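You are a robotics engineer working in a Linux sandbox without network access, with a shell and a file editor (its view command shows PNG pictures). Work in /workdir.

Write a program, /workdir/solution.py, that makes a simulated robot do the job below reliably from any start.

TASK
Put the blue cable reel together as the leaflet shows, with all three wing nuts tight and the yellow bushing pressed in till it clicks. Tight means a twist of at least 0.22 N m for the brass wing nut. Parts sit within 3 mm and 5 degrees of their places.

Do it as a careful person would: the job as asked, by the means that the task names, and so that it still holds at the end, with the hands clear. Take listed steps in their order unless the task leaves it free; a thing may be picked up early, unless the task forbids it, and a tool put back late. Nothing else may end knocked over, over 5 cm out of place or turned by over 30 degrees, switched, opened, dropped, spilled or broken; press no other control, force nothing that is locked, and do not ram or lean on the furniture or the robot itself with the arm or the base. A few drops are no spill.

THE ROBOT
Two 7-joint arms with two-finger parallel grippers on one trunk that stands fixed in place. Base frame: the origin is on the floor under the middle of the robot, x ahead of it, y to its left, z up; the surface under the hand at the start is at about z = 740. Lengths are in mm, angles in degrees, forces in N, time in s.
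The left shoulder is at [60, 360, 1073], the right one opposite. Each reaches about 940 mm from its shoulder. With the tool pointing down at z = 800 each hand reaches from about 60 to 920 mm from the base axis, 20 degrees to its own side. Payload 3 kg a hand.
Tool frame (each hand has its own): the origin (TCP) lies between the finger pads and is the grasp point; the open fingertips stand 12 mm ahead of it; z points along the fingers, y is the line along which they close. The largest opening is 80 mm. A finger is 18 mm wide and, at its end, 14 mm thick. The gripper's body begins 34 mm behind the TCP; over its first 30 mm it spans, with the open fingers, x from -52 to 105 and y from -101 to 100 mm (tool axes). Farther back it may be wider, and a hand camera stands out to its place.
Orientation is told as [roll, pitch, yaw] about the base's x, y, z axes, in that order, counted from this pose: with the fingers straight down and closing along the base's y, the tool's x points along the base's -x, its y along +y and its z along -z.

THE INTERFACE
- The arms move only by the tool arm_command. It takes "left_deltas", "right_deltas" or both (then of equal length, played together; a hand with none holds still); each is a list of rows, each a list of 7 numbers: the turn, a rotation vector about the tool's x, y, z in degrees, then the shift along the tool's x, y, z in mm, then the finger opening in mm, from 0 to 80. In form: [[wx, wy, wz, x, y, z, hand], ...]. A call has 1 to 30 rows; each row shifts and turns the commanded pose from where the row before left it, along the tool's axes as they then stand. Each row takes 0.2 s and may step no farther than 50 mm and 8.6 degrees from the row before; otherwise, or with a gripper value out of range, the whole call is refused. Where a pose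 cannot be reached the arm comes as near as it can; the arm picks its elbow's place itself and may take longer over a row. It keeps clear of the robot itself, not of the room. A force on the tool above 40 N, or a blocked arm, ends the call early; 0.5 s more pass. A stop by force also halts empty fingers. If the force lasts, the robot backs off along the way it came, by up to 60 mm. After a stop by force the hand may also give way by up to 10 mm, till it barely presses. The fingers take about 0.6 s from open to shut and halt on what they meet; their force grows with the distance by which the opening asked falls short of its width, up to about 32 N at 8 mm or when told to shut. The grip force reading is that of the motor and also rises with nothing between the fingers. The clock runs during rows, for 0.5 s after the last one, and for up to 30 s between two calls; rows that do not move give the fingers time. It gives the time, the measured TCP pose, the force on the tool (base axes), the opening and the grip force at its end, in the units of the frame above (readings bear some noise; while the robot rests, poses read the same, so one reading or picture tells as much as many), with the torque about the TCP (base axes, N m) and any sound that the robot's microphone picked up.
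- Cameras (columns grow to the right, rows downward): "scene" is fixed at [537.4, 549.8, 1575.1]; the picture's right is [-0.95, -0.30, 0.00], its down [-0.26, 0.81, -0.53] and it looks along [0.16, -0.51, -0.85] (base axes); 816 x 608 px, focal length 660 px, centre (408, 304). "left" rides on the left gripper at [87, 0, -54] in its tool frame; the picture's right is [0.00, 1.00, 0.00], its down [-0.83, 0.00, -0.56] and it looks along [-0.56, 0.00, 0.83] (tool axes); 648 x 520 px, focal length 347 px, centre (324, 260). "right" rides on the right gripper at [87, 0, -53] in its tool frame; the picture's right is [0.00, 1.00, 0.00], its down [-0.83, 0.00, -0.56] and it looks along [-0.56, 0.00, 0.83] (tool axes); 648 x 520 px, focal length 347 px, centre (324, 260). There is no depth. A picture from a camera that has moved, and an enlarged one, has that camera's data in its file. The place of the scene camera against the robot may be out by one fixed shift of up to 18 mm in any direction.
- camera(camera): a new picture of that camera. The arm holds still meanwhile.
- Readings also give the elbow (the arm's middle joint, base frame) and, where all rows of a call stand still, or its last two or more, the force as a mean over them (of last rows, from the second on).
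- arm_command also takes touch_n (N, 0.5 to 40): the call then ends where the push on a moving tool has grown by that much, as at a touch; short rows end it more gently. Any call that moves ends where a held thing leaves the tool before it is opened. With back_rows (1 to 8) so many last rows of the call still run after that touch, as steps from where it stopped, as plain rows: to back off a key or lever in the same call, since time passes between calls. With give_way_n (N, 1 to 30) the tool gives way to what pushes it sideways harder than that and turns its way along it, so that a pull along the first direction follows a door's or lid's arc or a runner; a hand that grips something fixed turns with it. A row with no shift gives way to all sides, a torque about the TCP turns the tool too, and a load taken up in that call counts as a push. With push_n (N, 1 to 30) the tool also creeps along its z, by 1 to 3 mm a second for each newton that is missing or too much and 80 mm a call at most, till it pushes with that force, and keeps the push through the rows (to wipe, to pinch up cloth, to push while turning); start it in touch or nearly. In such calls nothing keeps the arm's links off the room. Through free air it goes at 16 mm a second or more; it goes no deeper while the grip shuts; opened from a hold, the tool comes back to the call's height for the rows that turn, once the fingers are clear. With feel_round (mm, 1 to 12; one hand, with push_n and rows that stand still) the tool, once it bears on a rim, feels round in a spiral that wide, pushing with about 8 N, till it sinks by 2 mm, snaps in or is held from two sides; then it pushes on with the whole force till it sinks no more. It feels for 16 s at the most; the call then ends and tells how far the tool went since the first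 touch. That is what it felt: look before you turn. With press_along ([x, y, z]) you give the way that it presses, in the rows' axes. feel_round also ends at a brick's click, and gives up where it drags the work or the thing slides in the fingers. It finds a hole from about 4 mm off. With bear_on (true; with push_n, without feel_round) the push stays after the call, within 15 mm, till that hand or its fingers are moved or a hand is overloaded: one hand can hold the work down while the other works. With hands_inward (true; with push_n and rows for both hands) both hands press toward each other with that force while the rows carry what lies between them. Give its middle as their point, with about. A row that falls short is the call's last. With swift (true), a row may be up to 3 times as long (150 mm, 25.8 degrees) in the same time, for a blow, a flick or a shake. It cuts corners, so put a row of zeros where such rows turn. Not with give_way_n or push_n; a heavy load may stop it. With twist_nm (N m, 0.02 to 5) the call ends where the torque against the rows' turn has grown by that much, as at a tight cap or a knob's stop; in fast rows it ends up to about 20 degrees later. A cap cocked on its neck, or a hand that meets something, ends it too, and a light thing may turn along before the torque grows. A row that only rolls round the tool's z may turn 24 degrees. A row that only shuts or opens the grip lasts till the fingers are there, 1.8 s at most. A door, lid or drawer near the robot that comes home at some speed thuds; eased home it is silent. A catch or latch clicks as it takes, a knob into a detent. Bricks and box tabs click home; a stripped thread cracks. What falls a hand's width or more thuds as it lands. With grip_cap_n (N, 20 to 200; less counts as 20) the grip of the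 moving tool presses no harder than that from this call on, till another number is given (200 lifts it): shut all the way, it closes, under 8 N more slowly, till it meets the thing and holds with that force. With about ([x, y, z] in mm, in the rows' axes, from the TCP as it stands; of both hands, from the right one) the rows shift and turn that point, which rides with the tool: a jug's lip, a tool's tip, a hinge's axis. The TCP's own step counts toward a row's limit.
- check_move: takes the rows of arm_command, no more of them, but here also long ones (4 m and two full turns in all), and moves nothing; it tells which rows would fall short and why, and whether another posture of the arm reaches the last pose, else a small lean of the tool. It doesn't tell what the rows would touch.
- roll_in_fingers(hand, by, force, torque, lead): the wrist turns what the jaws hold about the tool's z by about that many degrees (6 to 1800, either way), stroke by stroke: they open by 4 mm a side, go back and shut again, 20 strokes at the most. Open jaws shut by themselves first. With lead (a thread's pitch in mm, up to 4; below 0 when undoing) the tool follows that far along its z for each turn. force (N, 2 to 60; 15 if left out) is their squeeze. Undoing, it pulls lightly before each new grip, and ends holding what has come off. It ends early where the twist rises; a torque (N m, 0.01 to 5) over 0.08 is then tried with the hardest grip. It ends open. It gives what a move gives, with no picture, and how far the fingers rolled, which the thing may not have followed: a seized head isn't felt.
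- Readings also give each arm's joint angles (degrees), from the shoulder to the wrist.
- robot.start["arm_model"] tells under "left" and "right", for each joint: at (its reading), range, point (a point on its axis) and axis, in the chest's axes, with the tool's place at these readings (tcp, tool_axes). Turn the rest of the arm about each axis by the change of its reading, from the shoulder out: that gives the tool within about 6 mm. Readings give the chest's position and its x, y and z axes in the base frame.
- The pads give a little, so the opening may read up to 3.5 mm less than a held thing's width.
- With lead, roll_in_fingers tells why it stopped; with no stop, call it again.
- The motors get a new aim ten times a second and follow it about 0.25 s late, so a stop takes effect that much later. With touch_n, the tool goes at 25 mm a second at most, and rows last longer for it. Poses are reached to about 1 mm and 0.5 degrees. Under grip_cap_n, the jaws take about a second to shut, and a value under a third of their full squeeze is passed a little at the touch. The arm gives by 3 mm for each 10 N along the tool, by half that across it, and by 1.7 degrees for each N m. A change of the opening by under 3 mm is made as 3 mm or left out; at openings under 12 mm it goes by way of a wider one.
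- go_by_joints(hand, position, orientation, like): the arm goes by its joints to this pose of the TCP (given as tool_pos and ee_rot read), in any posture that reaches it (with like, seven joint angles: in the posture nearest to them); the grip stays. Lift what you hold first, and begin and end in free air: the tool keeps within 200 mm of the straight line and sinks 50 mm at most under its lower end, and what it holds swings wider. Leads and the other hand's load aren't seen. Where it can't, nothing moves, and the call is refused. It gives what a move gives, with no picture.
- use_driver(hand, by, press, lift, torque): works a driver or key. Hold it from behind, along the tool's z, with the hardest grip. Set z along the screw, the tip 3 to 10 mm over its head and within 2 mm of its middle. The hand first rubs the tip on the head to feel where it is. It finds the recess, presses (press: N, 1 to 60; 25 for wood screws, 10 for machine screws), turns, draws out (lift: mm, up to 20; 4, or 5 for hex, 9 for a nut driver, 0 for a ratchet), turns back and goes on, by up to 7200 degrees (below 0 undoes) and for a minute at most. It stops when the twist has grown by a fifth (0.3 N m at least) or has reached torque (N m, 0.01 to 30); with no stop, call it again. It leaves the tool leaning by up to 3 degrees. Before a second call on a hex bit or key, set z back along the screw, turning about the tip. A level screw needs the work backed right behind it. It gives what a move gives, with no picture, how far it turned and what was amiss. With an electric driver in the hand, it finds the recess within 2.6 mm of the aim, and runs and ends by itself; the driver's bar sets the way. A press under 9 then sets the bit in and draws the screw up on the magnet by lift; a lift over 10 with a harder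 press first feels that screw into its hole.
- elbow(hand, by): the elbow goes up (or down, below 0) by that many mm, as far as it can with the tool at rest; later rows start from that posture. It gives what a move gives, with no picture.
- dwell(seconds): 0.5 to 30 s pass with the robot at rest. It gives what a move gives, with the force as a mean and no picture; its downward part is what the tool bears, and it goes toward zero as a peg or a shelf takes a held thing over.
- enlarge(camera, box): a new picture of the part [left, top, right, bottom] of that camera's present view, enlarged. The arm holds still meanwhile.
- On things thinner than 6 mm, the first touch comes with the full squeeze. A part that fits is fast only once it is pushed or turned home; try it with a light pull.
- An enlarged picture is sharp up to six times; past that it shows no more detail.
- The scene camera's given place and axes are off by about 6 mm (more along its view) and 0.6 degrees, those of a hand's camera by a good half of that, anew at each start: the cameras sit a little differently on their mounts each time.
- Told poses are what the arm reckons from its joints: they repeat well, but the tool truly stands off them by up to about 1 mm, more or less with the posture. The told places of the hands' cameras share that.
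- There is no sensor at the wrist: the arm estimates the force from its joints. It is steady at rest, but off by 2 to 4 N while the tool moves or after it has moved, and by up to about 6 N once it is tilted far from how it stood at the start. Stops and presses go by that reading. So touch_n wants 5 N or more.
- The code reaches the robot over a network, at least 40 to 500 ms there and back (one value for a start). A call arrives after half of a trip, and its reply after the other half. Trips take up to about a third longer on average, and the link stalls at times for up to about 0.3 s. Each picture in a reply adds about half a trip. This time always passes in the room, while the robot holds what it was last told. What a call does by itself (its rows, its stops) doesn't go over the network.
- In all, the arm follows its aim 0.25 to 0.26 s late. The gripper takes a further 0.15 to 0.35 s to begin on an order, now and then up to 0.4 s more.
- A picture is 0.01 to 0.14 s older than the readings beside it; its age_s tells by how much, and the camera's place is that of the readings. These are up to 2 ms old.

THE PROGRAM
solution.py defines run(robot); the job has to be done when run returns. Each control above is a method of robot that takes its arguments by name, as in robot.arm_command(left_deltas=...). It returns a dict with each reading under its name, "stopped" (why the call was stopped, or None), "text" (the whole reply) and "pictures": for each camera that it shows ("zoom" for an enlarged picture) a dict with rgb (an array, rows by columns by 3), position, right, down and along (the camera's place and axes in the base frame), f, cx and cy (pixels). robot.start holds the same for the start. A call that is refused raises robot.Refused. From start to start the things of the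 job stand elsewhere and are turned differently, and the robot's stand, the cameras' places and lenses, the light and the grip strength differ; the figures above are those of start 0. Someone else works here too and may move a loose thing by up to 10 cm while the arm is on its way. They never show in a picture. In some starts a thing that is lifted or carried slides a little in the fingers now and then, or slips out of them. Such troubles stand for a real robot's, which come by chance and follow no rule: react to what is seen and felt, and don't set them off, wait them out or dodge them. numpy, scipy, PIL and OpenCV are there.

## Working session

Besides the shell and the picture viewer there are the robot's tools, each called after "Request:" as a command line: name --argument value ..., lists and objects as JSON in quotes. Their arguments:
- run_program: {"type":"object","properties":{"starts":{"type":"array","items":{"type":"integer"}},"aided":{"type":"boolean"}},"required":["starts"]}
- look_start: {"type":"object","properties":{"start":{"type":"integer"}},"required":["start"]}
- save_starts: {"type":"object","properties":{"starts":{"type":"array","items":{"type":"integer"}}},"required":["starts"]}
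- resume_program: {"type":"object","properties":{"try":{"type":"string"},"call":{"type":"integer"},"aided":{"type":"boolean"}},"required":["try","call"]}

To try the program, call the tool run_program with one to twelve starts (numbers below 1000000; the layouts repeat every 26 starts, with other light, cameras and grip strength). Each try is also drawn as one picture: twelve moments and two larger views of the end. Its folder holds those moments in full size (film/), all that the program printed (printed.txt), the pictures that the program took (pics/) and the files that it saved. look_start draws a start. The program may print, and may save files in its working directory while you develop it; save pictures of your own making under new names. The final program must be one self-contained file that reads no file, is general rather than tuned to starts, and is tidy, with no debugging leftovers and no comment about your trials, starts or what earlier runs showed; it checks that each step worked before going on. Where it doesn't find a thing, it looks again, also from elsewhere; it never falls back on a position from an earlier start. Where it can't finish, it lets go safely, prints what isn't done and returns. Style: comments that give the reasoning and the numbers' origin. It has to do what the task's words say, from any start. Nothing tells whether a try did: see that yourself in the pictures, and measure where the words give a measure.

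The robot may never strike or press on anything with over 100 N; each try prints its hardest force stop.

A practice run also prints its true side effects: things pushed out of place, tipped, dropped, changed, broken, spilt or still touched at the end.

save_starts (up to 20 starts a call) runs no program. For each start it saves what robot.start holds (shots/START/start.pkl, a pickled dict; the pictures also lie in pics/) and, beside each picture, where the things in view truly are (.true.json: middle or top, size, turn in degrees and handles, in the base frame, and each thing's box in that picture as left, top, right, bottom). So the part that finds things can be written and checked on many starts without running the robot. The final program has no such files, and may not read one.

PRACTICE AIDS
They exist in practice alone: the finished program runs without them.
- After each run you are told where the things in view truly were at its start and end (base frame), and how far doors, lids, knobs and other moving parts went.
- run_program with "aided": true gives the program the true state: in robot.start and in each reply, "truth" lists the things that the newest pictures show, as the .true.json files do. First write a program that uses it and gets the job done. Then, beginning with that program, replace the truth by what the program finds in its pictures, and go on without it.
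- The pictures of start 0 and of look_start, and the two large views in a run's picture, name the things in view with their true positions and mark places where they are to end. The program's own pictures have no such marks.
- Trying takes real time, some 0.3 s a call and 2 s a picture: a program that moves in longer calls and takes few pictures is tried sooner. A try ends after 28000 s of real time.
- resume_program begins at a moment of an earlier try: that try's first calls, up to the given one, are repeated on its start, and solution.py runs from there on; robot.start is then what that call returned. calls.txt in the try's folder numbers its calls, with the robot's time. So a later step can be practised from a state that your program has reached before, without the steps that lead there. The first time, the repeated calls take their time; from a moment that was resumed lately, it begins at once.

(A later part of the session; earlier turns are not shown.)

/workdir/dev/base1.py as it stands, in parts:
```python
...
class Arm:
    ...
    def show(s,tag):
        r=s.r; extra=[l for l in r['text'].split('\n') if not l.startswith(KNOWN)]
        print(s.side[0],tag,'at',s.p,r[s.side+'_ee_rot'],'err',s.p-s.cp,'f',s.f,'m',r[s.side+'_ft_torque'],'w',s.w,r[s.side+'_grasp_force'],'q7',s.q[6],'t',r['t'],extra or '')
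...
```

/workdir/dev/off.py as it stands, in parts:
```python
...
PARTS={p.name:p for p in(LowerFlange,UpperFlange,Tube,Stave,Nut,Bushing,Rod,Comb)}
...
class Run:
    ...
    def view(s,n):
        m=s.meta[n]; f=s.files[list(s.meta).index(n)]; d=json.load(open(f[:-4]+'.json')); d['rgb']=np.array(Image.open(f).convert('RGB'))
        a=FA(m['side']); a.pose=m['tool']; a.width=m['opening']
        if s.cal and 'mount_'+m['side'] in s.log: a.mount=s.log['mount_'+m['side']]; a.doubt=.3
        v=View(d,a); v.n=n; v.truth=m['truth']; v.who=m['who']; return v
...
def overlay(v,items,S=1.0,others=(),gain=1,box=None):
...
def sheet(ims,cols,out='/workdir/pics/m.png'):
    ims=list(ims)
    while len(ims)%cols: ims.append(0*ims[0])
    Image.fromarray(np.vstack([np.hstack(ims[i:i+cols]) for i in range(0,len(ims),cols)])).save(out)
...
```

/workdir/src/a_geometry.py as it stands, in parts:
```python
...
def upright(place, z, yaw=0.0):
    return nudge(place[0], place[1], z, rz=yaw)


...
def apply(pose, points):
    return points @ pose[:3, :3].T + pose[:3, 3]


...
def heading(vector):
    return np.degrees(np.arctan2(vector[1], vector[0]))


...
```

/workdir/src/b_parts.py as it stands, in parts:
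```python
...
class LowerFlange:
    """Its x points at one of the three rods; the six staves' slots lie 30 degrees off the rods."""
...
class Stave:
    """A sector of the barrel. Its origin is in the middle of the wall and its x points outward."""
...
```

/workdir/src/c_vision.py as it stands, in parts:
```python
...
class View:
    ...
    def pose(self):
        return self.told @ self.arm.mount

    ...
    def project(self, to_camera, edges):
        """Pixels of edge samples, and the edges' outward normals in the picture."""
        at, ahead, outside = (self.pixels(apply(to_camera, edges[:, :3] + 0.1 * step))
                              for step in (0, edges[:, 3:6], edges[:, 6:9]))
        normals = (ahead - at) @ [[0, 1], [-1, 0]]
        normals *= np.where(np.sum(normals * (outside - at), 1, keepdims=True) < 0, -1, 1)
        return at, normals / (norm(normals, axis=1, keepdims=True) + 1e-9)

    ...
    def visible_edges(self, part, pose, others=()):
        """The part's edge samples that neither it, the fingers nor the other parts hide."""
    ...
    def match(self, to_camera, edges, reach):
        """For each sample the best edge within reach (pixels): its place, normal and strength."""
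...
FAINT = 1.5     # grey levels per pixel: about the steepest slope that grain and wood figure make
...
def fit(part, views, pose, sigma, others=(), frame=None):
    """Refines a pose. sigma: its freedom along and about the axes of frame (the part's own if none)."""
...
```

```bash
cd /workdir && grep -v "<detect" runs/020_start0/printed.txt | cut -c1-190 | sed -n '8,125p'
```

```text
12 l draw_reel_near<run [727.7  47.9 975. ] y-41.5 l0.1 f [ 1.  -0.8  0.8] m-0.07 w 35.7 q7 -13 t35 
13 l draw_reel_near<run [727.3  47.7 890.2] y-41.2 l0.1 f [ 1.2 -1.4 -0.4] m-0.09 w 35.7 q7 -12 t36 
    fit locate<see_reel lower flange [14] 0.87 [769.5   8.6 738.4] y19.1 t0.2 ERR [ 4.3  0.6 -1.6] y0.1 truetilt 0 
15 l draw_reel_near<run [729.   44.9 890.3] y-40.9 l0.1 f [ 0.4 -1.2 -0.7] m-0.22 w 35.7 q7 -11 t38 
16 l draw_reel_near<run [728.9  44.2 839.4] y-40.7 l0.1 f [ 0.2 -1.5  0. ] m0.00 w 35.7 q7 -11 t41 
17 l draw_reel_near<run [728.7  43.9 839.8] y-40.7 l0.1 f [-0.5 -2.3  0.7] m0.10 w 5.6 q7 -11 t43 
18 l draw_reel_near<run [657.3  66.7 839.7] y-40.7 l0.2 f [ 1.5 -0.4 -2.2] m-0.22 w 5.6 q7 -9 t47 
19 l draw_reel_near<run [656.7  67.9 839.4] y-40.7 l0.2 f [ 1.1 -1.6  0.2] m-0.17 w 29.7 q7 -9 t50 
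20 l look_at_reel<draw_reel_near [656.2  66.9 975.4] y-40.8 l0.0 f [-0.2 -1.7 -0.8] m-0.20 w 29.7 q7 -11 t51 
21 l look_at_reel<draw_reel_near [658.1  32.1 974.3] y-0.0 l0.1 f [ 0.6 -1.  -0.5] m-0.13 w 29.7 q7 30 t53 
    fit locate<see_reel lower flange [22] 0.83 [700.6  38.  738.3] y20.1 t0.3 ERR [ 3.5  2.8 -1.7] y-0.9 truetilt 0 
23 l park<arm_for [480.5 400.1 999. ] y-0.1 l0.1 f [ 1.7 -0.9 -0.4] m-0.06 w 29.7 q7 -2 t58 
24 r look_at_reel<calibrate_cameras [676.8  71.1 976.4] y-55.3 l0.2 f [-1.  -0.8 -0.3] m-0.04 w 80.1 q7 89 t63 
25 r look_at_reel<calibrate_cameras [677.9  70.2 949.6] y-55.0 l0.2 f [0.2 1.3 0.1] m0.08 w 80.1 q7 88 t64 
    fit locate<see_reel lower flange [26] 0.92 [694.2  36.4 746.6] y21.4 t0.4 ERR [-2.9  1.9  6.6] y0.4 truetilt 0 
27 r look_at_reel<calibrate_cameras [678.2  70.3 974.1] y-55.0 l0.2 f [-0.3 -0.3 -0.4] m0.04 w 80.1 q7 88 t65 
28 r look_at_reel<calibrate_cameras [658.3  20.1 974.8] y25.3 l0.1 f [-0.8  1.5 -0.5] m0.03 w 80.1 q7 10 t68 
    fit locate<see_reel lower flange [29] 0.88 [694.3  33.3 747. ] y20.8 t0.4 ERR [-3.1 -1.9  7. ] y-0.2 truetilt 0 
30 r look_at_reel<calibrate_cameras [708.3  -4.3 974.4] y110.4 l0.1 f [-1.2  1.1  1.5] m-0.04 w 80.1 q7 -74 t72 
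31 r look_at_reel<calibrate_cameras [707.6  -4.3 930.1] y110.2 l0.1 f [0.9 0.7 0.2] m0.09 w 80.1 q7 -73 t73 
    fit locate<see_reel lower flange [32] 0.41 [693.9  40.6 739.4] y15.9 t0.3 ERR [-3.   5.4 -0.6] y-5.1 truetilt 0 
    fit locate<look_at_reel lower flange [32] 0.37 [693.7  40.  740.5] y15.0 t0.2 ERR [-3.5  4.9  0.5] y-6.0 truetilt 0 
33 r look_at_reel<calibrate_cameras [708.1  -4.5 974.9] y110.2 l0.1 f [ 0.2  2.3 -0.2] m0.21 w 80.1 q7 -73 t76 
34 r look_at_reel<calibrate_cameras [707.5   2.7 974.6] y109.7 l0.1 f [0.4 0.  0.8] m0.18 w 80.1 q7 -73 t76 
35 r look_at_reel<calibrate_cameras [707.3   2.5 954.8] y109.7 l0.1 f [ 0.9 -0.2  0.8] m0.12 w 80.1 q7 -72 t78 
    fit locate<see_reel lower flange [36] 0.78 [697.6  33.  746.8] y19.3 t0.5 ERR [ 0.5 -2.6  6.7] y-1.7 truetilt 0 
37 r look_at_reel<calibrate_cameras [707.2   2.6 974.6] y109.6 l0.1 f [0.3 0.5 0.1] m0.08 w 80.1 q7 -73 t79 
38 r look_at_reel<calibrate_cameras [722.9  31.6 974.9] y-169.8 l0.3 f [0.  0.  1.6] m0.22 w 80.1 q7 -149 t82 
39 r look_at_reel<calibrate_cameras [723.3  31.7 960. ] y-170.0 l0.3 f [-0.4  0.5  0.3] m0.18 w 80.1 q7 -149 t83 
    fit locate<see_reel lower flange [40] 0.95 [698.4  36.4 746.8] y21.2 t0.4 ERR [1.7 1.2 6.8] y0.2 truetilt 0 
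    CAL right 0.90 [0.4 0.  7.4] [0.38, 0.06, 0.17] [696.1  35.  740. ] y20.9 t0.0 ERR [-0.9  0.   0. ] y-0.1 truetilt 0
41 r park<arm_for [723.2  31.7 974.8] y-170.0 l0.1 f [ 0.6  0.3 -1.9] m0.14 w 80.1 q7 -149 t85 
42 r park<arm_for [ 479.3 -400.2  999. ] y0.1 l0.1 f [ 1.4  1.5 -0.3] m0.06 w 80.1 q7 -9 t91 
43 l look_at_reel<calibrate_cameras [673.2   2.9 976. ] y55.1 l0.2 f [ 1.  -0.5 -0.2] m-0.08 w 29.7 q7 87 t94 
44 l look_at_reel<calibrate_cameras [673.1   1.9 950.2] y55.0 l0.1 f [ 0.2 -0.3  0.6] m-0.04 w 29.7 q7 87 t96 
    fit locate<see_reel lower flange [45] 0.83 [696.4  39.9 738.2] y20.0 t0.5 ERR [-0.5  4.5 -1.8] y-1.0 truetilt 0 
46 l look_at_reel<calibrate_cameras [672.6   2.1 974.1] y55.0 l0.2 f [ 1.5 -0.9 -1.4] m-0.09 w 29.7 q7 87 t97 
47 l look_at_reel<calibrate_cameras [660.6  56.6 974.7] y-25.0 l0.4 f [ 0.3 -0.6 -0.8] m-0.09 w 29.7 q7 7 t101 
    fit locate<see_reel lower flange [48] 0.81 [701.2  36.1 738.2] y20.1 t0.3 ERR [ 4.   0.9 -1.8] y-0.9 truetilt 0 
49 l look_at_reel<calibrate_cameras [714.9  73.  974.6] y-110.3 l0.4 f [ 1.  -1.3  0.7] m-0.04 w 29.7 q7 -76 t104 
50 l look_at_reel<calibrate_cameras [715.3  74.  929.9] y-110.0 l0.1 f [ 1.2 -0.7 -0.1] m-0.10 w 29.7 q7 -75 t105 
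    fit locate<see_reel lower flange [51] 0.86 [698.3  30.4 738.5] y20.4 t0.3 ERR [ 1.5 -4.4 -1.5] y-0.6 truetilt 0 
52 l look_at_reel<calibrate_cameras [715.1  73.5 974.5] y-110.0 l0.1 f [ 0.4 -0.4 -0.7] m-0.06 w 29.7 q7 -76 t107 
53 l look_at_reel<calibrate_cameras [737.7  23.2 974.3] y170.0 l0.3 f [ 1.4  0.  -0.3] m-0.19 w 29.7 q7 -150 t110 
54 l look_at_reel<calibrate_cameras [737.4  23.5 959.7] y170.2 l0.3 f [ 1.4 -0.3 -0.4] m-0.06 w 29.7 q7 -150 t111 
    fit locate<see_reel lower flange [55] 0.86 [692.8  33.  738.9] y20.3 t0.4 ERR [-3.7 -2.  -1.1] y-0.7 truetilt 0 
    CAL left 0.81 [-2.4 -0.6 -3.1] [0.31, -0.1, -0.02] [696.7  35.1 740. ] y20.4 t0.0 ERR [-0.3  0.1  0. ] y-0.6 truetilt 0
57 l grip<take [737.5  23.7 974.7] y170.2 l0.3 f [ 0.9 -1.   0.1] m-0.12 w 29.7 q7 -150 t113 
58 l grip<take [622.9 213.2 974.8] y-60.3 l0.4 f [ 0.6 -0.4 -0.1] m-0.04 w 55.6 q7 -41 t117 
59 l grip<take [622.2 213.1 862.4] y-60.0 l0.2 f [-0.2 -0.4 -0.4] m0.02 w 55.6 q7 -36 t119 
    fit locate<grip axle tube [60] 0.90 [620.1 214.8 740.1] y-0.0 t0.0 ERR [ 0.1 -0.2  0.6] y0.0 truetilt 0 
61 l grip<take [620.9 215.3 849.5] y-60.0 l0.2 f [ 0.8 -1.3  0.2] m-0.04 w 55.6 q7 -36 t120 
62 l grip<take [619.7 214.6 822.5] y-60.0 l0.2 f [ 0.7 -1.8  0.3] m0.04 w 55.6 q7 -34 t122 
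63 l grip<take [619.7 214.2 822.6] y-60.0 l0.2 f [ 0.  -0.1  0.3] m-0.12 w 31.5 q7 -33 t124 
64 l take<put_in [619.6 214.1 847.8] y-59.9 l0.2 f [ 0.5 -0.8 -1.5] m-0.29 w 31.5 q7 -34 t126 
65 l aim_at<put_in [619.8 214.8 974.7] y-59.9 l0.2 f [ 0.7 -1.  -1.1] m0.03 w 31.5 q7 -40 t127 
66 l aim_at<put_in [696.6  34.1 974.7] y-69.4 l0.2 f [-0.1 -1.  -0.2] m-0.11 w 31.5 q7 -33 t129 
67 l aim_at<put_in [696.4  34.7 955.4] y-69.8 l0.2 f [ 0.5 -1.6 -0.9] m-0.05 w 31.5 q7 -33 t130 
    fit see_held<aim_at axle tube [68] 0.91 [697.   35.4 872.8] y-9.8 t0.4 ERR [0.2 0.1 0.3] y0.0 truetilt 0 inhand [ 0.1  0.8 82.6] [0.1 0.4 0. ]
    fit see_held<aim_at axle tube [68] 0.91 [697.   35.4 872.8] y-9.8 t0.4 ERR [0.2 0.1 0.3] y0.0 truetilt 0 inhand [ 0.1  0.8 82.6] [0.1 0.4 0. ]
    fit locate<see_reel lower flange [68] 0.91 [697.1  35.  739.9] y20.3 t0.0 ERR [ 0.1  0.  -0.1] y-0.7 truetilt 0 
69 l aim_at<put_in [696.1  34.8 868.3] y-69.8 l0.2 f [ 1.5 -1.6 -0.8] m-0.02 w 31.5 q7 -32 t133 
    fit see_held<aim_at axle tube [70] 0.99 [696.2  35.  785.8] y-9.8 t0.2 ERR [0.3 0.1 0.3] y0.0 truetilt 0 inhand [ 0.4  0.3 82.5] [ 0.  -0.1  0. ]
    fit see_held<aim_at axle tube [70] 0.99 [696.2  35.  785.8] y-9.8 t0.2 ERR [0.3 0.1 0.3] y0.0 truetilt 0 inhand [ 0.4  0.3 82.5] [ 0.  -0.1  0. ]
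    fit locate<see_reel lower flange [70] 0.88 [697.   34.5 740.4] y20.2 t0.0 ERR [ 0.  -0.5  0.4] y-0.8 truetilt 0 
71 l lower<put_in [696.7  34.3 860.7] y-69.8 l0.2 f [ 1.1  0.1 -1.4] m-0.01 w 31.5 q7 -32 t134 
72 l lower<put_in [696.9  34.5 855. ] y-69.8 l0.2 f [ 0.2 -0.4  0.5] m-0.01 w 31.5 q7 -32 t136 
73 l lower<put_in [697.4  34.4 839.6] y-69.8 l0.2 f [ 0.4 -0.6  0.7] m0.05 w 31.5 q7 -31 t138 stopped in row 7 (left hand): the force on the tool changed by as much as was asked; the command
74 l is_seated<put_in [697.4  34.4 839.7] y-69.8 l0.2 f [ 0.8 -0.8  0.1] m0.06 w 44.4 q7 -31 t140 
75 l is_seated<put_in [696.4  34.  879.2] y-69.8 l0.2 f [ 1.1 -0.7  0.4] m-0.14 w 44.4 q7 -32 t142 
    fit is_seated<put_in axle tube [76] 0.93 [697.6  34.8 757. ] y-9.8 t0.3 ERR [-0.2 -0.3  0.5] y0.0 truetilt 0 
77 l look_at_reel<draw_reel_near [697.   34.5 974.5] y-69.8 l0.2 f [ 1.3 -0.3 -0.3] m-0.18 w 44.4 q7 -34 t143 
78 l look_at_reel<draw_reel_near [656.6  34.6 975.4] y-0.1 l0.0 f [ 2.2 -1.  -0.1] m0.03 w 44.4 q7 32 t146 
    fit locate<see_reel lower flange [79] 0.80 [697.   34.9 739.8] y20.2 t0.0 ERR [ 0.  -0.1 -0.2] y-0.8 truetilt 0 
81 l grip<take [706.1 348.5 975. ] y-73.8 l0.1 f [ 0.3 -0.4  0.2] m-0.04 w 30.4 q7 -67 t151 
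82 l grip<take [705.9 348.  875.5] y-73.7 l0.0 f [ 0.  -0.7 -1.1] m-0.08 w 30.4 q7 -65 t153 
    fit locate<grip stave [83] 0.89 [701.9 344.8 747.9] y16.9 t0.0 ERR [ 0.2 -0.3  0.4] y-0.1 truetilt 0 
    fit grip<take stave [84] 0.93 [701.9 344.7 747.3] y16.9 t0.1 ERR [ 0.2 -0.5 -0.2] y-0.1 truetilt 0 
85 l grip<take [702.3 344.6 860.1] y-73.2 l0.1 f [ 0.3 -0.7  0.3] m-0.16 w 30.4 q7 -64 t155 
86 l grip<take [702.2 345.2 839.4] y-73.2 l0.1 f [ 0.5 -0.4  0.2] m0.12 w 30.4 q7 -64 t157 
87 l grip<take [702.1 345.2 839.4] y-73.2 l0.1 f [ 0.3 -0.3  0.1] m0.12 w 7.3 q7 -64 t159 
88 l take<put_in [702.2 344.4 864.2] y-73.2 l0.0 f [ 0.4 -1.5 -0.7] m-0.19 w 7.3 q7 -64 t160 
89 l aim_at<put_in [702.2 344.3 974.4] y-73.2 l0.1 f [ 1.7 -1.3 -0.7] m-0.02 w 7.3 q7 -67 t162 
90 l aim_at<put_in [767.9  23.  976.1] y-99.6 l0.4 f [ 0.8 -0.6 -0.1] m-0.24 w 7.3 q7 -67 t164 
91 l aim_at<put_in [768.   23.1 969.4] y-99.6 l0.1 f [ 1.5 -0.6  0.8] m-0.03 w 7.3 q7 -68 t165 
    fit see_held<aim_at stave [92] 0.88 [768.   22.8 877.1] y-9.7 t0.4 ERR [ 0.5  0.4 -1.4] y0.3 truetilt 0 inhand [-0.2  0.2 92.3] [0.3 0.1 0.1]
    fit see_held<aim_at stave [92] 0.80 [767.8  20.9 870.1] y-9.2 t2.5 ERR [-0.2 -3.5 -8.4] y0.8 truetilt 0 inhand [-2.   0.4 99.3] [ 0.1  0.5 -0.4]
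    fit locate<see_reel lower flange [92] 0.82 [697.   35.5 740. ] y20.4 t0.0 ERR [ 0.   0.5 -0. ] y-0.6 truetilt 0 
93 l aim_at<put_in [766.7  25.1 861.5] y-99.6 l0.3 f [ 0.3 -0.8 -0.5] m-0.02 w 7.3 q7 -66 t168 
    fit see_held<aim_at stave [94] 0.91 [768.1  24.5 769. ] y-9.4 t0.5 ERR [ 0.1 -0.3 -1.5] y0.6 truetilt 0 inhand [-0.5  1.  92.5] [-0.1  0.3 -0.3]
    fit see_held<aim_at stave [94] 0.87 [768.   23.2 764.3] y-8.8 t2.1 ERR [-0.2 -2.9 -6.3] y1.2 truetilt 0 inhand [-1.8  1.1 97.2] [-0.2 -0.1 -0.9]
    fit locate<see_reel lower flange [94] 0.75 [697.3  35.1 740.4] y19.7 t0.0 ERR [0.3 0.1 0.4] y-1.3 truetilt 0 
95 l lower<put_in [766.8  23.3 857.6] y-100.5 l0.3 f [ 1.  -1.2 -0.3] m0.02 w 7.3 q7 -67 t170 
96 l lower<put_in [766.9  23.4 852.4] y-100.5 l0.3 f [ 0.1 -0.7 -0.2] m-0.05 w 7.3 q7 -67 t171 
97 l lower<put_in [766.8  23.  839.2] y-100.4 l0.7 f [-0.3 -0.7  4.7] m0.16 w 7.3 q7 -67 t173 
98 l is_seated<put_in [766.7  23.2 839.2] y-100.4 l0.8 f [ 0.6 -0.4  0.3] m0.13 w 19.6 q7 -67 t175 
99 l is_seated<put_in [766.8  23.4 876.2] y-100.4 l0.8 f [ 0.5 -0.9 -0.4] m-0.18 w 19.6 q7 -67 t177 
    fit is_seated<put_in stave [100] 0.98 [767.5  23.3 747.6] y-10.4 t0.2 ERR [-0.3  0.8  0.1] y-0.4 truetilt 0 
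102 l grip<take [766.8  23.2 975. ] y-100.5 l0.7 f [ 1.2 -0.1 -0.3] m-0.11 w 19.6 q7 -69 t179 
103 l grip<take [734.7 249.  974.3] y-73.5 l0.2 f [ 1.  -1.9  0.3] m-0.04 w 29.4 q7 -58 t181 
104 l grip<take [734.9 247.6 874.7] y-73.7 l0.2 f [ 1.6 -0.4  0.5] m0.01 w 29.4 q7 -57 t183 
    fit locate<grip stave [105] 0.90 [732.2 245.6 748. ] y16.8 t0.0 ERR [-0.5  0.5  0.5] y-0.2 truetilt 0 
    fit grip<take stave [106] 0.92 [732.2 245.8 748. ] y16.8 t0.2 ERR [-0.5  0.5  0.5] y-0.2 truetilt 0 
107 l grip<take [732.3 245.2 861.8] y-73.2 l0.1 f [ 0.1 -0.5  0.5] m-0.05 w 29.4 q7 -56 t185 
108 l grip<take [732.2 245.7 839.5] y-73.2 l0.4 f [ 0.8 -0.5  0.3] m0.10 w 29.4 q7 -55 t187 
109 l grip<take [732.2 245.7 839.6] y-73.2 l0.4 f [ 0.9 -0.4  0.4] m0.10 w 7.3 q7 -55 t189 
110 l take<put_in [731.9 245.2 865. ] y-73.2 l0.4 f [ 0.3 -0.3 -0.1] m-0.33 w 7.3 q7 -56 t190 
111 l aim_at<put_in [732.  245.8 975.1] y-73.1 l0.3 f [ 0.5 -1.  -0.7] m-0.14 w 7.3 q7 -57 t192 
112 l aim_at<put_in [743.   89.8 974.3] y-40.4 l0.1 f [ 1.1 -0.7  0. ] m-0.12 w 7.3 q7 -14 t194 
113 l aim_at<put_in [743.4  90.4 970.4] y-40.6 l0.2 f [ 1.  -1.1 -0.3] m0.04 w 7.3 q7 -14 t195 
    fit see_held<aim_at stave [114] 0.91 [744.8  90.1 878.2] y49.1 t0.4 ERR [ 0.1  0.4 -0.3] y0.1 truetilt 1 inhand [-0.9  0.7 92.2] [ 0.1 -0.1  0.3]
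    fit see_held<aim_at stave [114] 0.71 [744.6  90.2 879.2] y48.7 t1.3 ERR [-0.8  0.9  0.7] y-0.3 truetilt 1 inhand [-0.7  0.6 91.2] [-0.   0.9  0.7]
    fit locate<see_reel lower flange [114] 0.80 [696.6  35.5 740. ] y20.4 t0.0 ERR [-0.4  0.5  0. ] y-0.6 truetilt 0 
115 l aim_at<put_in [741.6  90.5 862.8] y-39.1 l0.1 f [ 1.1 -0.6  0.3] m0.02 w 7.3 q7 -12 t198 
    fit see_held<aim_at stave [116] 0.85 [742.6  90.1 770. ] y50.8 t0.2 ERR [ 0.3  0.2 -1.5] y-0.2 truetilt 0 inhand [-1.2  0.5 92.8] [-0.   0.1 -0.2]
    fit see_held<aim_at stave [116] 0.85 [742.6  90.1 770. ] y50.8 t0.2 ERR [ 0.3  0.2 -1.5] y-0.2 truetilt 0 inhand [-1.2  0.5 92.8] [-0.   0.1 -0.2]
    fit locate<see_reel lower flange [116] 0.92 [696.6  34.6 740.1] y20.7 t0.0 ERR [-0.4 -0.4  0.1] y-0.3 truetilt 0 
117 l lower<put_in [740.9  90.2 857.8] y-39.1 l0.1 f [ 1.5 -0.1  0.6] m-0.01 w 7.3 q7 -12 t199 
```

```bash
cd /workdir && cat > dev/show.py <<'EOF'
exec(open('/workdir/dev/off.py').read())
# show.py run cols view...   overlays the logged fits
R=Run(int(sys.argv[1])); ims=[]
for a in sys.argv[3:]:
    n=int(a); v=R.view(n); fs=[f for f in R.fits if f['views']==[n]]; best={}
    for f in fs:
        if f['part'] not in best or f['share']>best[f['part']]['share']: best[f['part']]=f
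    im=None
    for f in best.values():
        im=overlay(v,[(PARTS[f['part']],f['T'])],others=[(PARTS[p],q) for p,q in f['others']]) if im is None else np.where((lambda o:((o==[0,255,0]).all(2)|(o==[255,0,0]).all(2))[...,None])(o:=overlay(v,[(PARTS[f['part']],f['T'])],others=[(PARTS[p],q) for p,q in f['others']])),o,im)
    ims.append(overlay(v,[]) if im is None else im)
sheet(ims,int(sys.argv[2]))
EOF
python3 dev/show.py 20 3 94 116 180 182 188 32
```

```text
(no output)
```

View /workdir/pics/m.png

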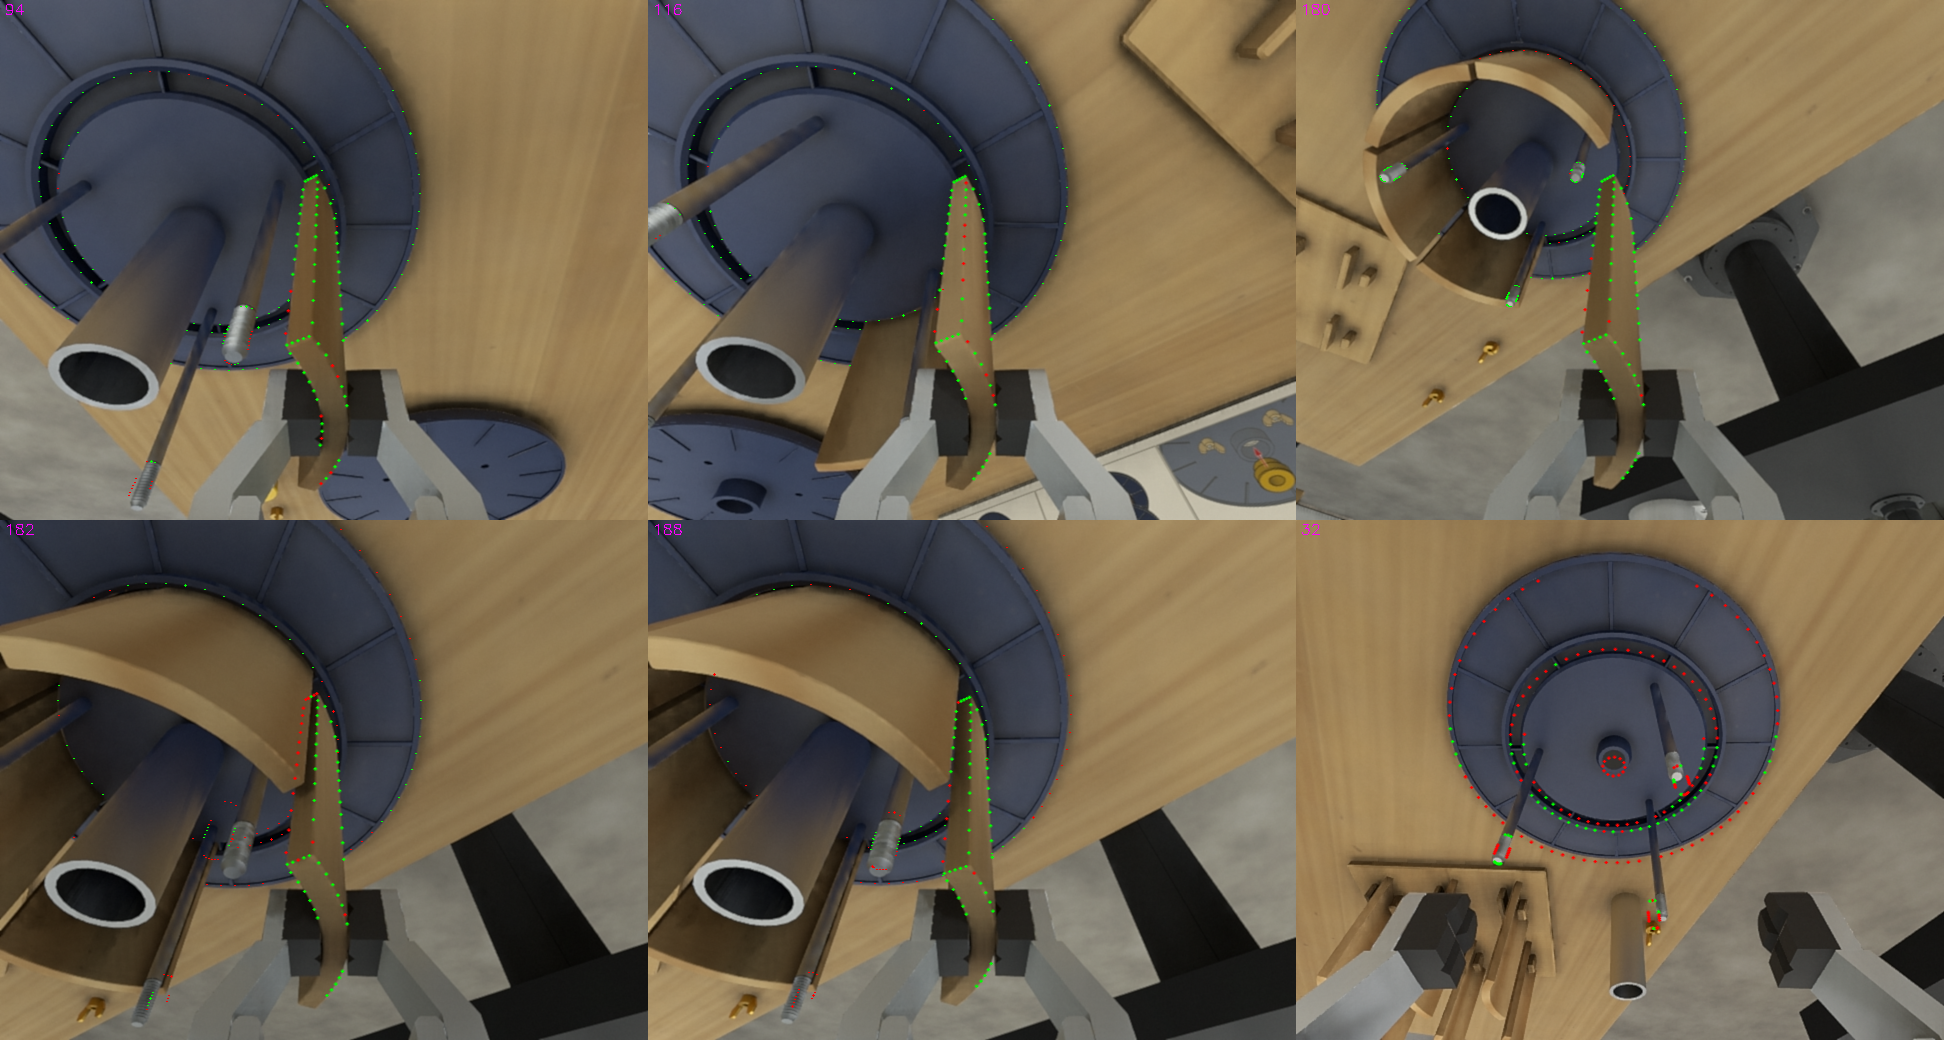

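```bash
cd /workdir && cat > dev/resid.py <<'EOF'
exec(open('/workdir/dev/off.py').read())
# resid.py part runs...: residual statistics by (radius,z) group and facing
part=PARTS[sys.argv[1]]; D=collections.defaultdict(list)
for r in sys.argv[3:]:
    R=Run(int(r))
    for f in R.fits:
        if f['part']!=part.name or sys.argv[2] not in f['who'] or f['share']<.55: continue
        v=R.view(f['views'][0]); o=[(PARTS[p],q) for p,q in f['others']]; T=f['T']
        if 'held' not in f['who'] and 'seated' not in f['who']:
            T=upright(T[:3,3],f['T0'][2,3],heading(T[:3,0]))
            for k in range(2): T,sh=fit(part,[v],T,(5,5,.3,0,0,10),o)
            if sh<.55: continue
        E=v.visible_edges(part,T,o); C=inv(v.pose)@T; at,n=v.project(C,E); m,n,s=v.match(C,E,4)
        d=np.sum((m-at)*n,1)*apply(C,E[:,:3])[:,2]/v.focal; eye=apply(inv(T),v.pose[:3,3])
        for e,di,si in zip(E,d,s):
            w=eye-e[:3]; el=np.degrees(np.arctan2(w@e[6:9],w[2] if abs(e[5])<.5 else 1e3)); r=np.hypot(*(e[:2]-(Stave.axis[:2] if part is Stave else 0)))
            if part in(LowerFlange,UpperFlange) and 45<r<60: r=min(norm(e[:2]-x[:2]) for x in LowerFlange.rods)
            key=(round(r,1) if part is not Nut else round(r),round(e[2]) if abs(e[5])<.5 else -1,int(np.floor(el/20)*20) if abs(e[5])<.5 else 0)
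            D[key].append((di,si))
for k in sorted(D):
    a=np.array(D[k]); ok=a[:,1]>FAINT
    if len(a)>12 and ok.any(): print(k,len(a),'seen %.2f'%ok.mean(),'mm q25/50/75',np.percentile(a[ok,0],[25,50,75]),'str %.0f'%np.median(a[:,1]))
EOF
python3 dev/resid.py "lower flange" see_reel 20;  python3 dev/resid.py "stave" held 20; python3 dev/resid.py "axle tube" "" 20
```

```text
(np.float64(2.0), 122, -60) 106 seen 1.00 mm q25/50/75 [-0.18  0.01  0.91] str 17
(np.float64(2.0), 122, -40) 225 seen 1.00 mm q25/50/75 [-0.14  0.02  0.15] str 20
(np.float64(2.0), 122, -20) 28 seen 1.00 mm q25/50/75 [-0.09  0.14  0.28] str 25
(np.float64(3.0), -1, 0) 765 seen 0.96 mm q25/50/75 [-0.63 -0.06  0.16] str 17
(np.float64(3.0), 107, 0) 19 seen 1.00 mm q25/50/75 [-0.26 -0.14  0.02] str 19
(np.float64(3.0), 107, 20) 126 seen 1.00 mm q25/50/75 [-0.37 -0.21 -0.05] str 25
(np.float64(3.0), 107, 40) 47 seen 1.00 mm q25/50/75 [-0.41 -0.25 -0.12] str 24
(np.float64(7.8), 30, -40) 37 seen 0.97 mm q25/50/75 [-0.37 -0.29 -0.22] str 8
(np.float64(7.8), 30, -20) 38 seen 1.00 mm q25/50/75 [-0.25 -0.18 -0.13] str 8
(np.float64(7.8), 30, 0) 36 seen 1.00 mm q25/50/75 [-0.19 -0.12  0.01] str 8
(np.float64(7.8), 30, 20) 31 seen 0.94 mm q25/50/75 [-0.07  0.    0.04] str 8
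(np.float64(65.7), 17, -60) 47 seen 1.00 mm q25/50/75 [-0.13 -0.03  0.06] str 19
(np.float64(65.7), 17, -40) 363 seen 0.99 mm q25/50/75 [-0.05  0.12  0.3 ] str 15
(np.float64(65.7), 17, -20) 166 seen 1.00 mm q25/50/75 [-0.14  0.02  0.49] str 11
(np.float64(75.7), 14, -60) 61 seen 1.00 mm q25/50/75 [-0.13 -0.05  0.04] str 15
(np.float64(75.7), 14, -40) 382 seen 0.99 mm q25/50/75 [-0.12 -0.04  0.02] str 15
(np.float64(75.7), 14, -20) 303 seen 1.00 mm q25/50/75 [-0.02  0.12  1.83] str 11
(np.float64(75.7), 14, 0) 414 seen 0.99 mm q25/50/75 [1.23 1.53 1.71] str 11
(np.float64(120.0), 8, -60) 227 seen 1.00 mm q25/50/75 [-0.11  0.03  0.15] str 21
(np.float64(120.0), 8, -40) 532 seen 1.00 mm q25/50/75 [-0.21 -0.1   0.01] str 20
(np.float64(120.0), 8, -20) 499 seen 1.00 mm q25/50/75 [-0.09  0.    0.1 ] str 17
(np.float64(68.0), -1, 0) 264 seen 0.93 mm q25/50/75 [-0.34 -0.16 -0.01] str 19
(np.float64(68.0), 95, 0) 28 seen 1.00 mm q25/50/75 [-0.01  0.03  0.08] str 30
(np.float64(68.0), 95, 20) 105 seen 0.99 mm q25/50/75 [-0.07 -0.    0.05] str 35
(np.float64(68.7), 0, 0) 21 seen 0.81 mm q25/50/75 [-0.1  -0.04  0.03] str 14
(np.float64(68.7), 95, 40) 21 seen 1.00 mm q25/50/75 [-0.11 -0.01  0.03] str 7
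(np.float64(70.1), 0, 0) 21 seen 0.86 mm q25/50/75 [0.03 0.04 0.08] str 16
(np.float64(70.1), 95, 40) 21 seen 1.00 mm q25/50/75 [-0.03 -0.    0.03] str 10
(np.float64(71.5), 0, 0) 21 seen 1.00 mm q25/50/75 [0.04 0.07 0.08] str 17
(np.float64(71.5), 95, 40) 21 seen 1.00 mm q25/50/75 [-0.02  0.02  0.04] str 9
(np.float64(72.9), 0, 0) 21 seen 0.95 mm q25/50/75 [0.03 0.06 0.1 ] str 17
(np.float64(72.9), 95, 40) 21 seen 1.00 mm q25/50/75 [-0.    0.01  0.03] str 11
(np.float64(74.3), 0, 0) 21 seen 1.00 mm q25/50/75 [-0.18 -0.06 -0.03] str 18
(np.float64(74.3), 95, 40) 21 seen 1.00 mm q25/50/75 [-0.02 -0.    0.03] str 11
(np.float64(75.0), -1, 0) 464 seen 0.96 mm q25/50/75 [-0.06  0.02  0.09] str 14
(np.float64(75.0), 0, 0) 80 seen 1.00 mm q25/50/75 [-0.13 -0.07  0.02] str 38
(np.float64(75.0), 95, -60) 24 seen 0.83 mm q25/50/75 [0.04 0.06 0.13] str 24
(np.float64(75.0), 95, -40) 84 seen 0.94 mm q25/50/75 [-0.09 -0.02  0.04] str 28
(np.float64(75.0), 95, 0) 78 seen 1.00 mm q25/50/75 [-0.17 -0.09  0.07] str 12
(np.float64(75.0), 95, 20) 63 seen 1.00 mm q25/50/75 [-0.27 -0.13 -0.02] str 8
(np.float64(13.0), 91, -80) 28 seen 1.00 mm q25/50/75 [-0.04 -0.02  0.02] str 25
(np.float64(13.0), 91, -60) 41 seen 1.00 mm q25/50/75 [-0.09 -0.06 -0.02] str 28
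(np.float64(13.0), 91, -40) 37 seen 1.00 mm q25/50/75 [-0.29 -0.08 -0.04] str 33
(np.float64(13.0), 91, -20) 26 seen 1.00 mm q25/50/75 [-0.29 -0.04 -0.02] str 34
(np.float64(13.0), 91, 0) 26 seen 1.00 mm q25/50/75 [-0.3  -0.24 -0.06] str 35
(np.float64(13.0), 91, 20) 38 seen 1.00 mm q25/50/75 [-0.23 -0.06 -0.03] str 34
(np.float64(13.0), 91, 40) 44 seen 1.00 mm q25/50/75 [-0.06 -0.03 -0.02] str 27
(np.float64(16.0), -1, 0) 173 seen 0.98 mm q25/50/75 [-0.11  0.03  0.11] str 12
(np.float64(16.0), 0, 0) 46 seen 0.96 mm q25/50/75 [-0.25 -0.06  0.1 ] str 6
(np.float64(16.0), 0, 20) 50 seen 1.00 mm q25/50/75 [-0.04  0.03  0.08] str 11
(np.float64(16.0), 91, -80) 28 seen 1.00 mm q25/50/75 [0.01 0.06 0.42] str 9
(np.float64(16.0), 91, -60) 45 seen 1.00 mm q25/50/75 [0.02 0.06 0.25] str 13
(np.float64(16.0), 91, -40) 23 seen 1.00 mm q25/50/75 [-0.01  0.04  0.06] str 15
(np.float64(16.0), 91, -20) 22 seen 1.00 mm q25/50/75 [-0.02  0.04  0.08] str 18
(np.float64(16.0), 91, 0) 25 seen 1.00 mm q25/50/75 [-0.01  0.03  0.09] str 21
(np.float64(16.0), 91, 20) 36 seen 1.00 mm q25/50/75 [0.   0.02 0.05] str 18
(np.float64(16.0), 91, 40) 41 seen 1.00 mm q25/50/75 [0.02 0.04 0.06] str 10
```

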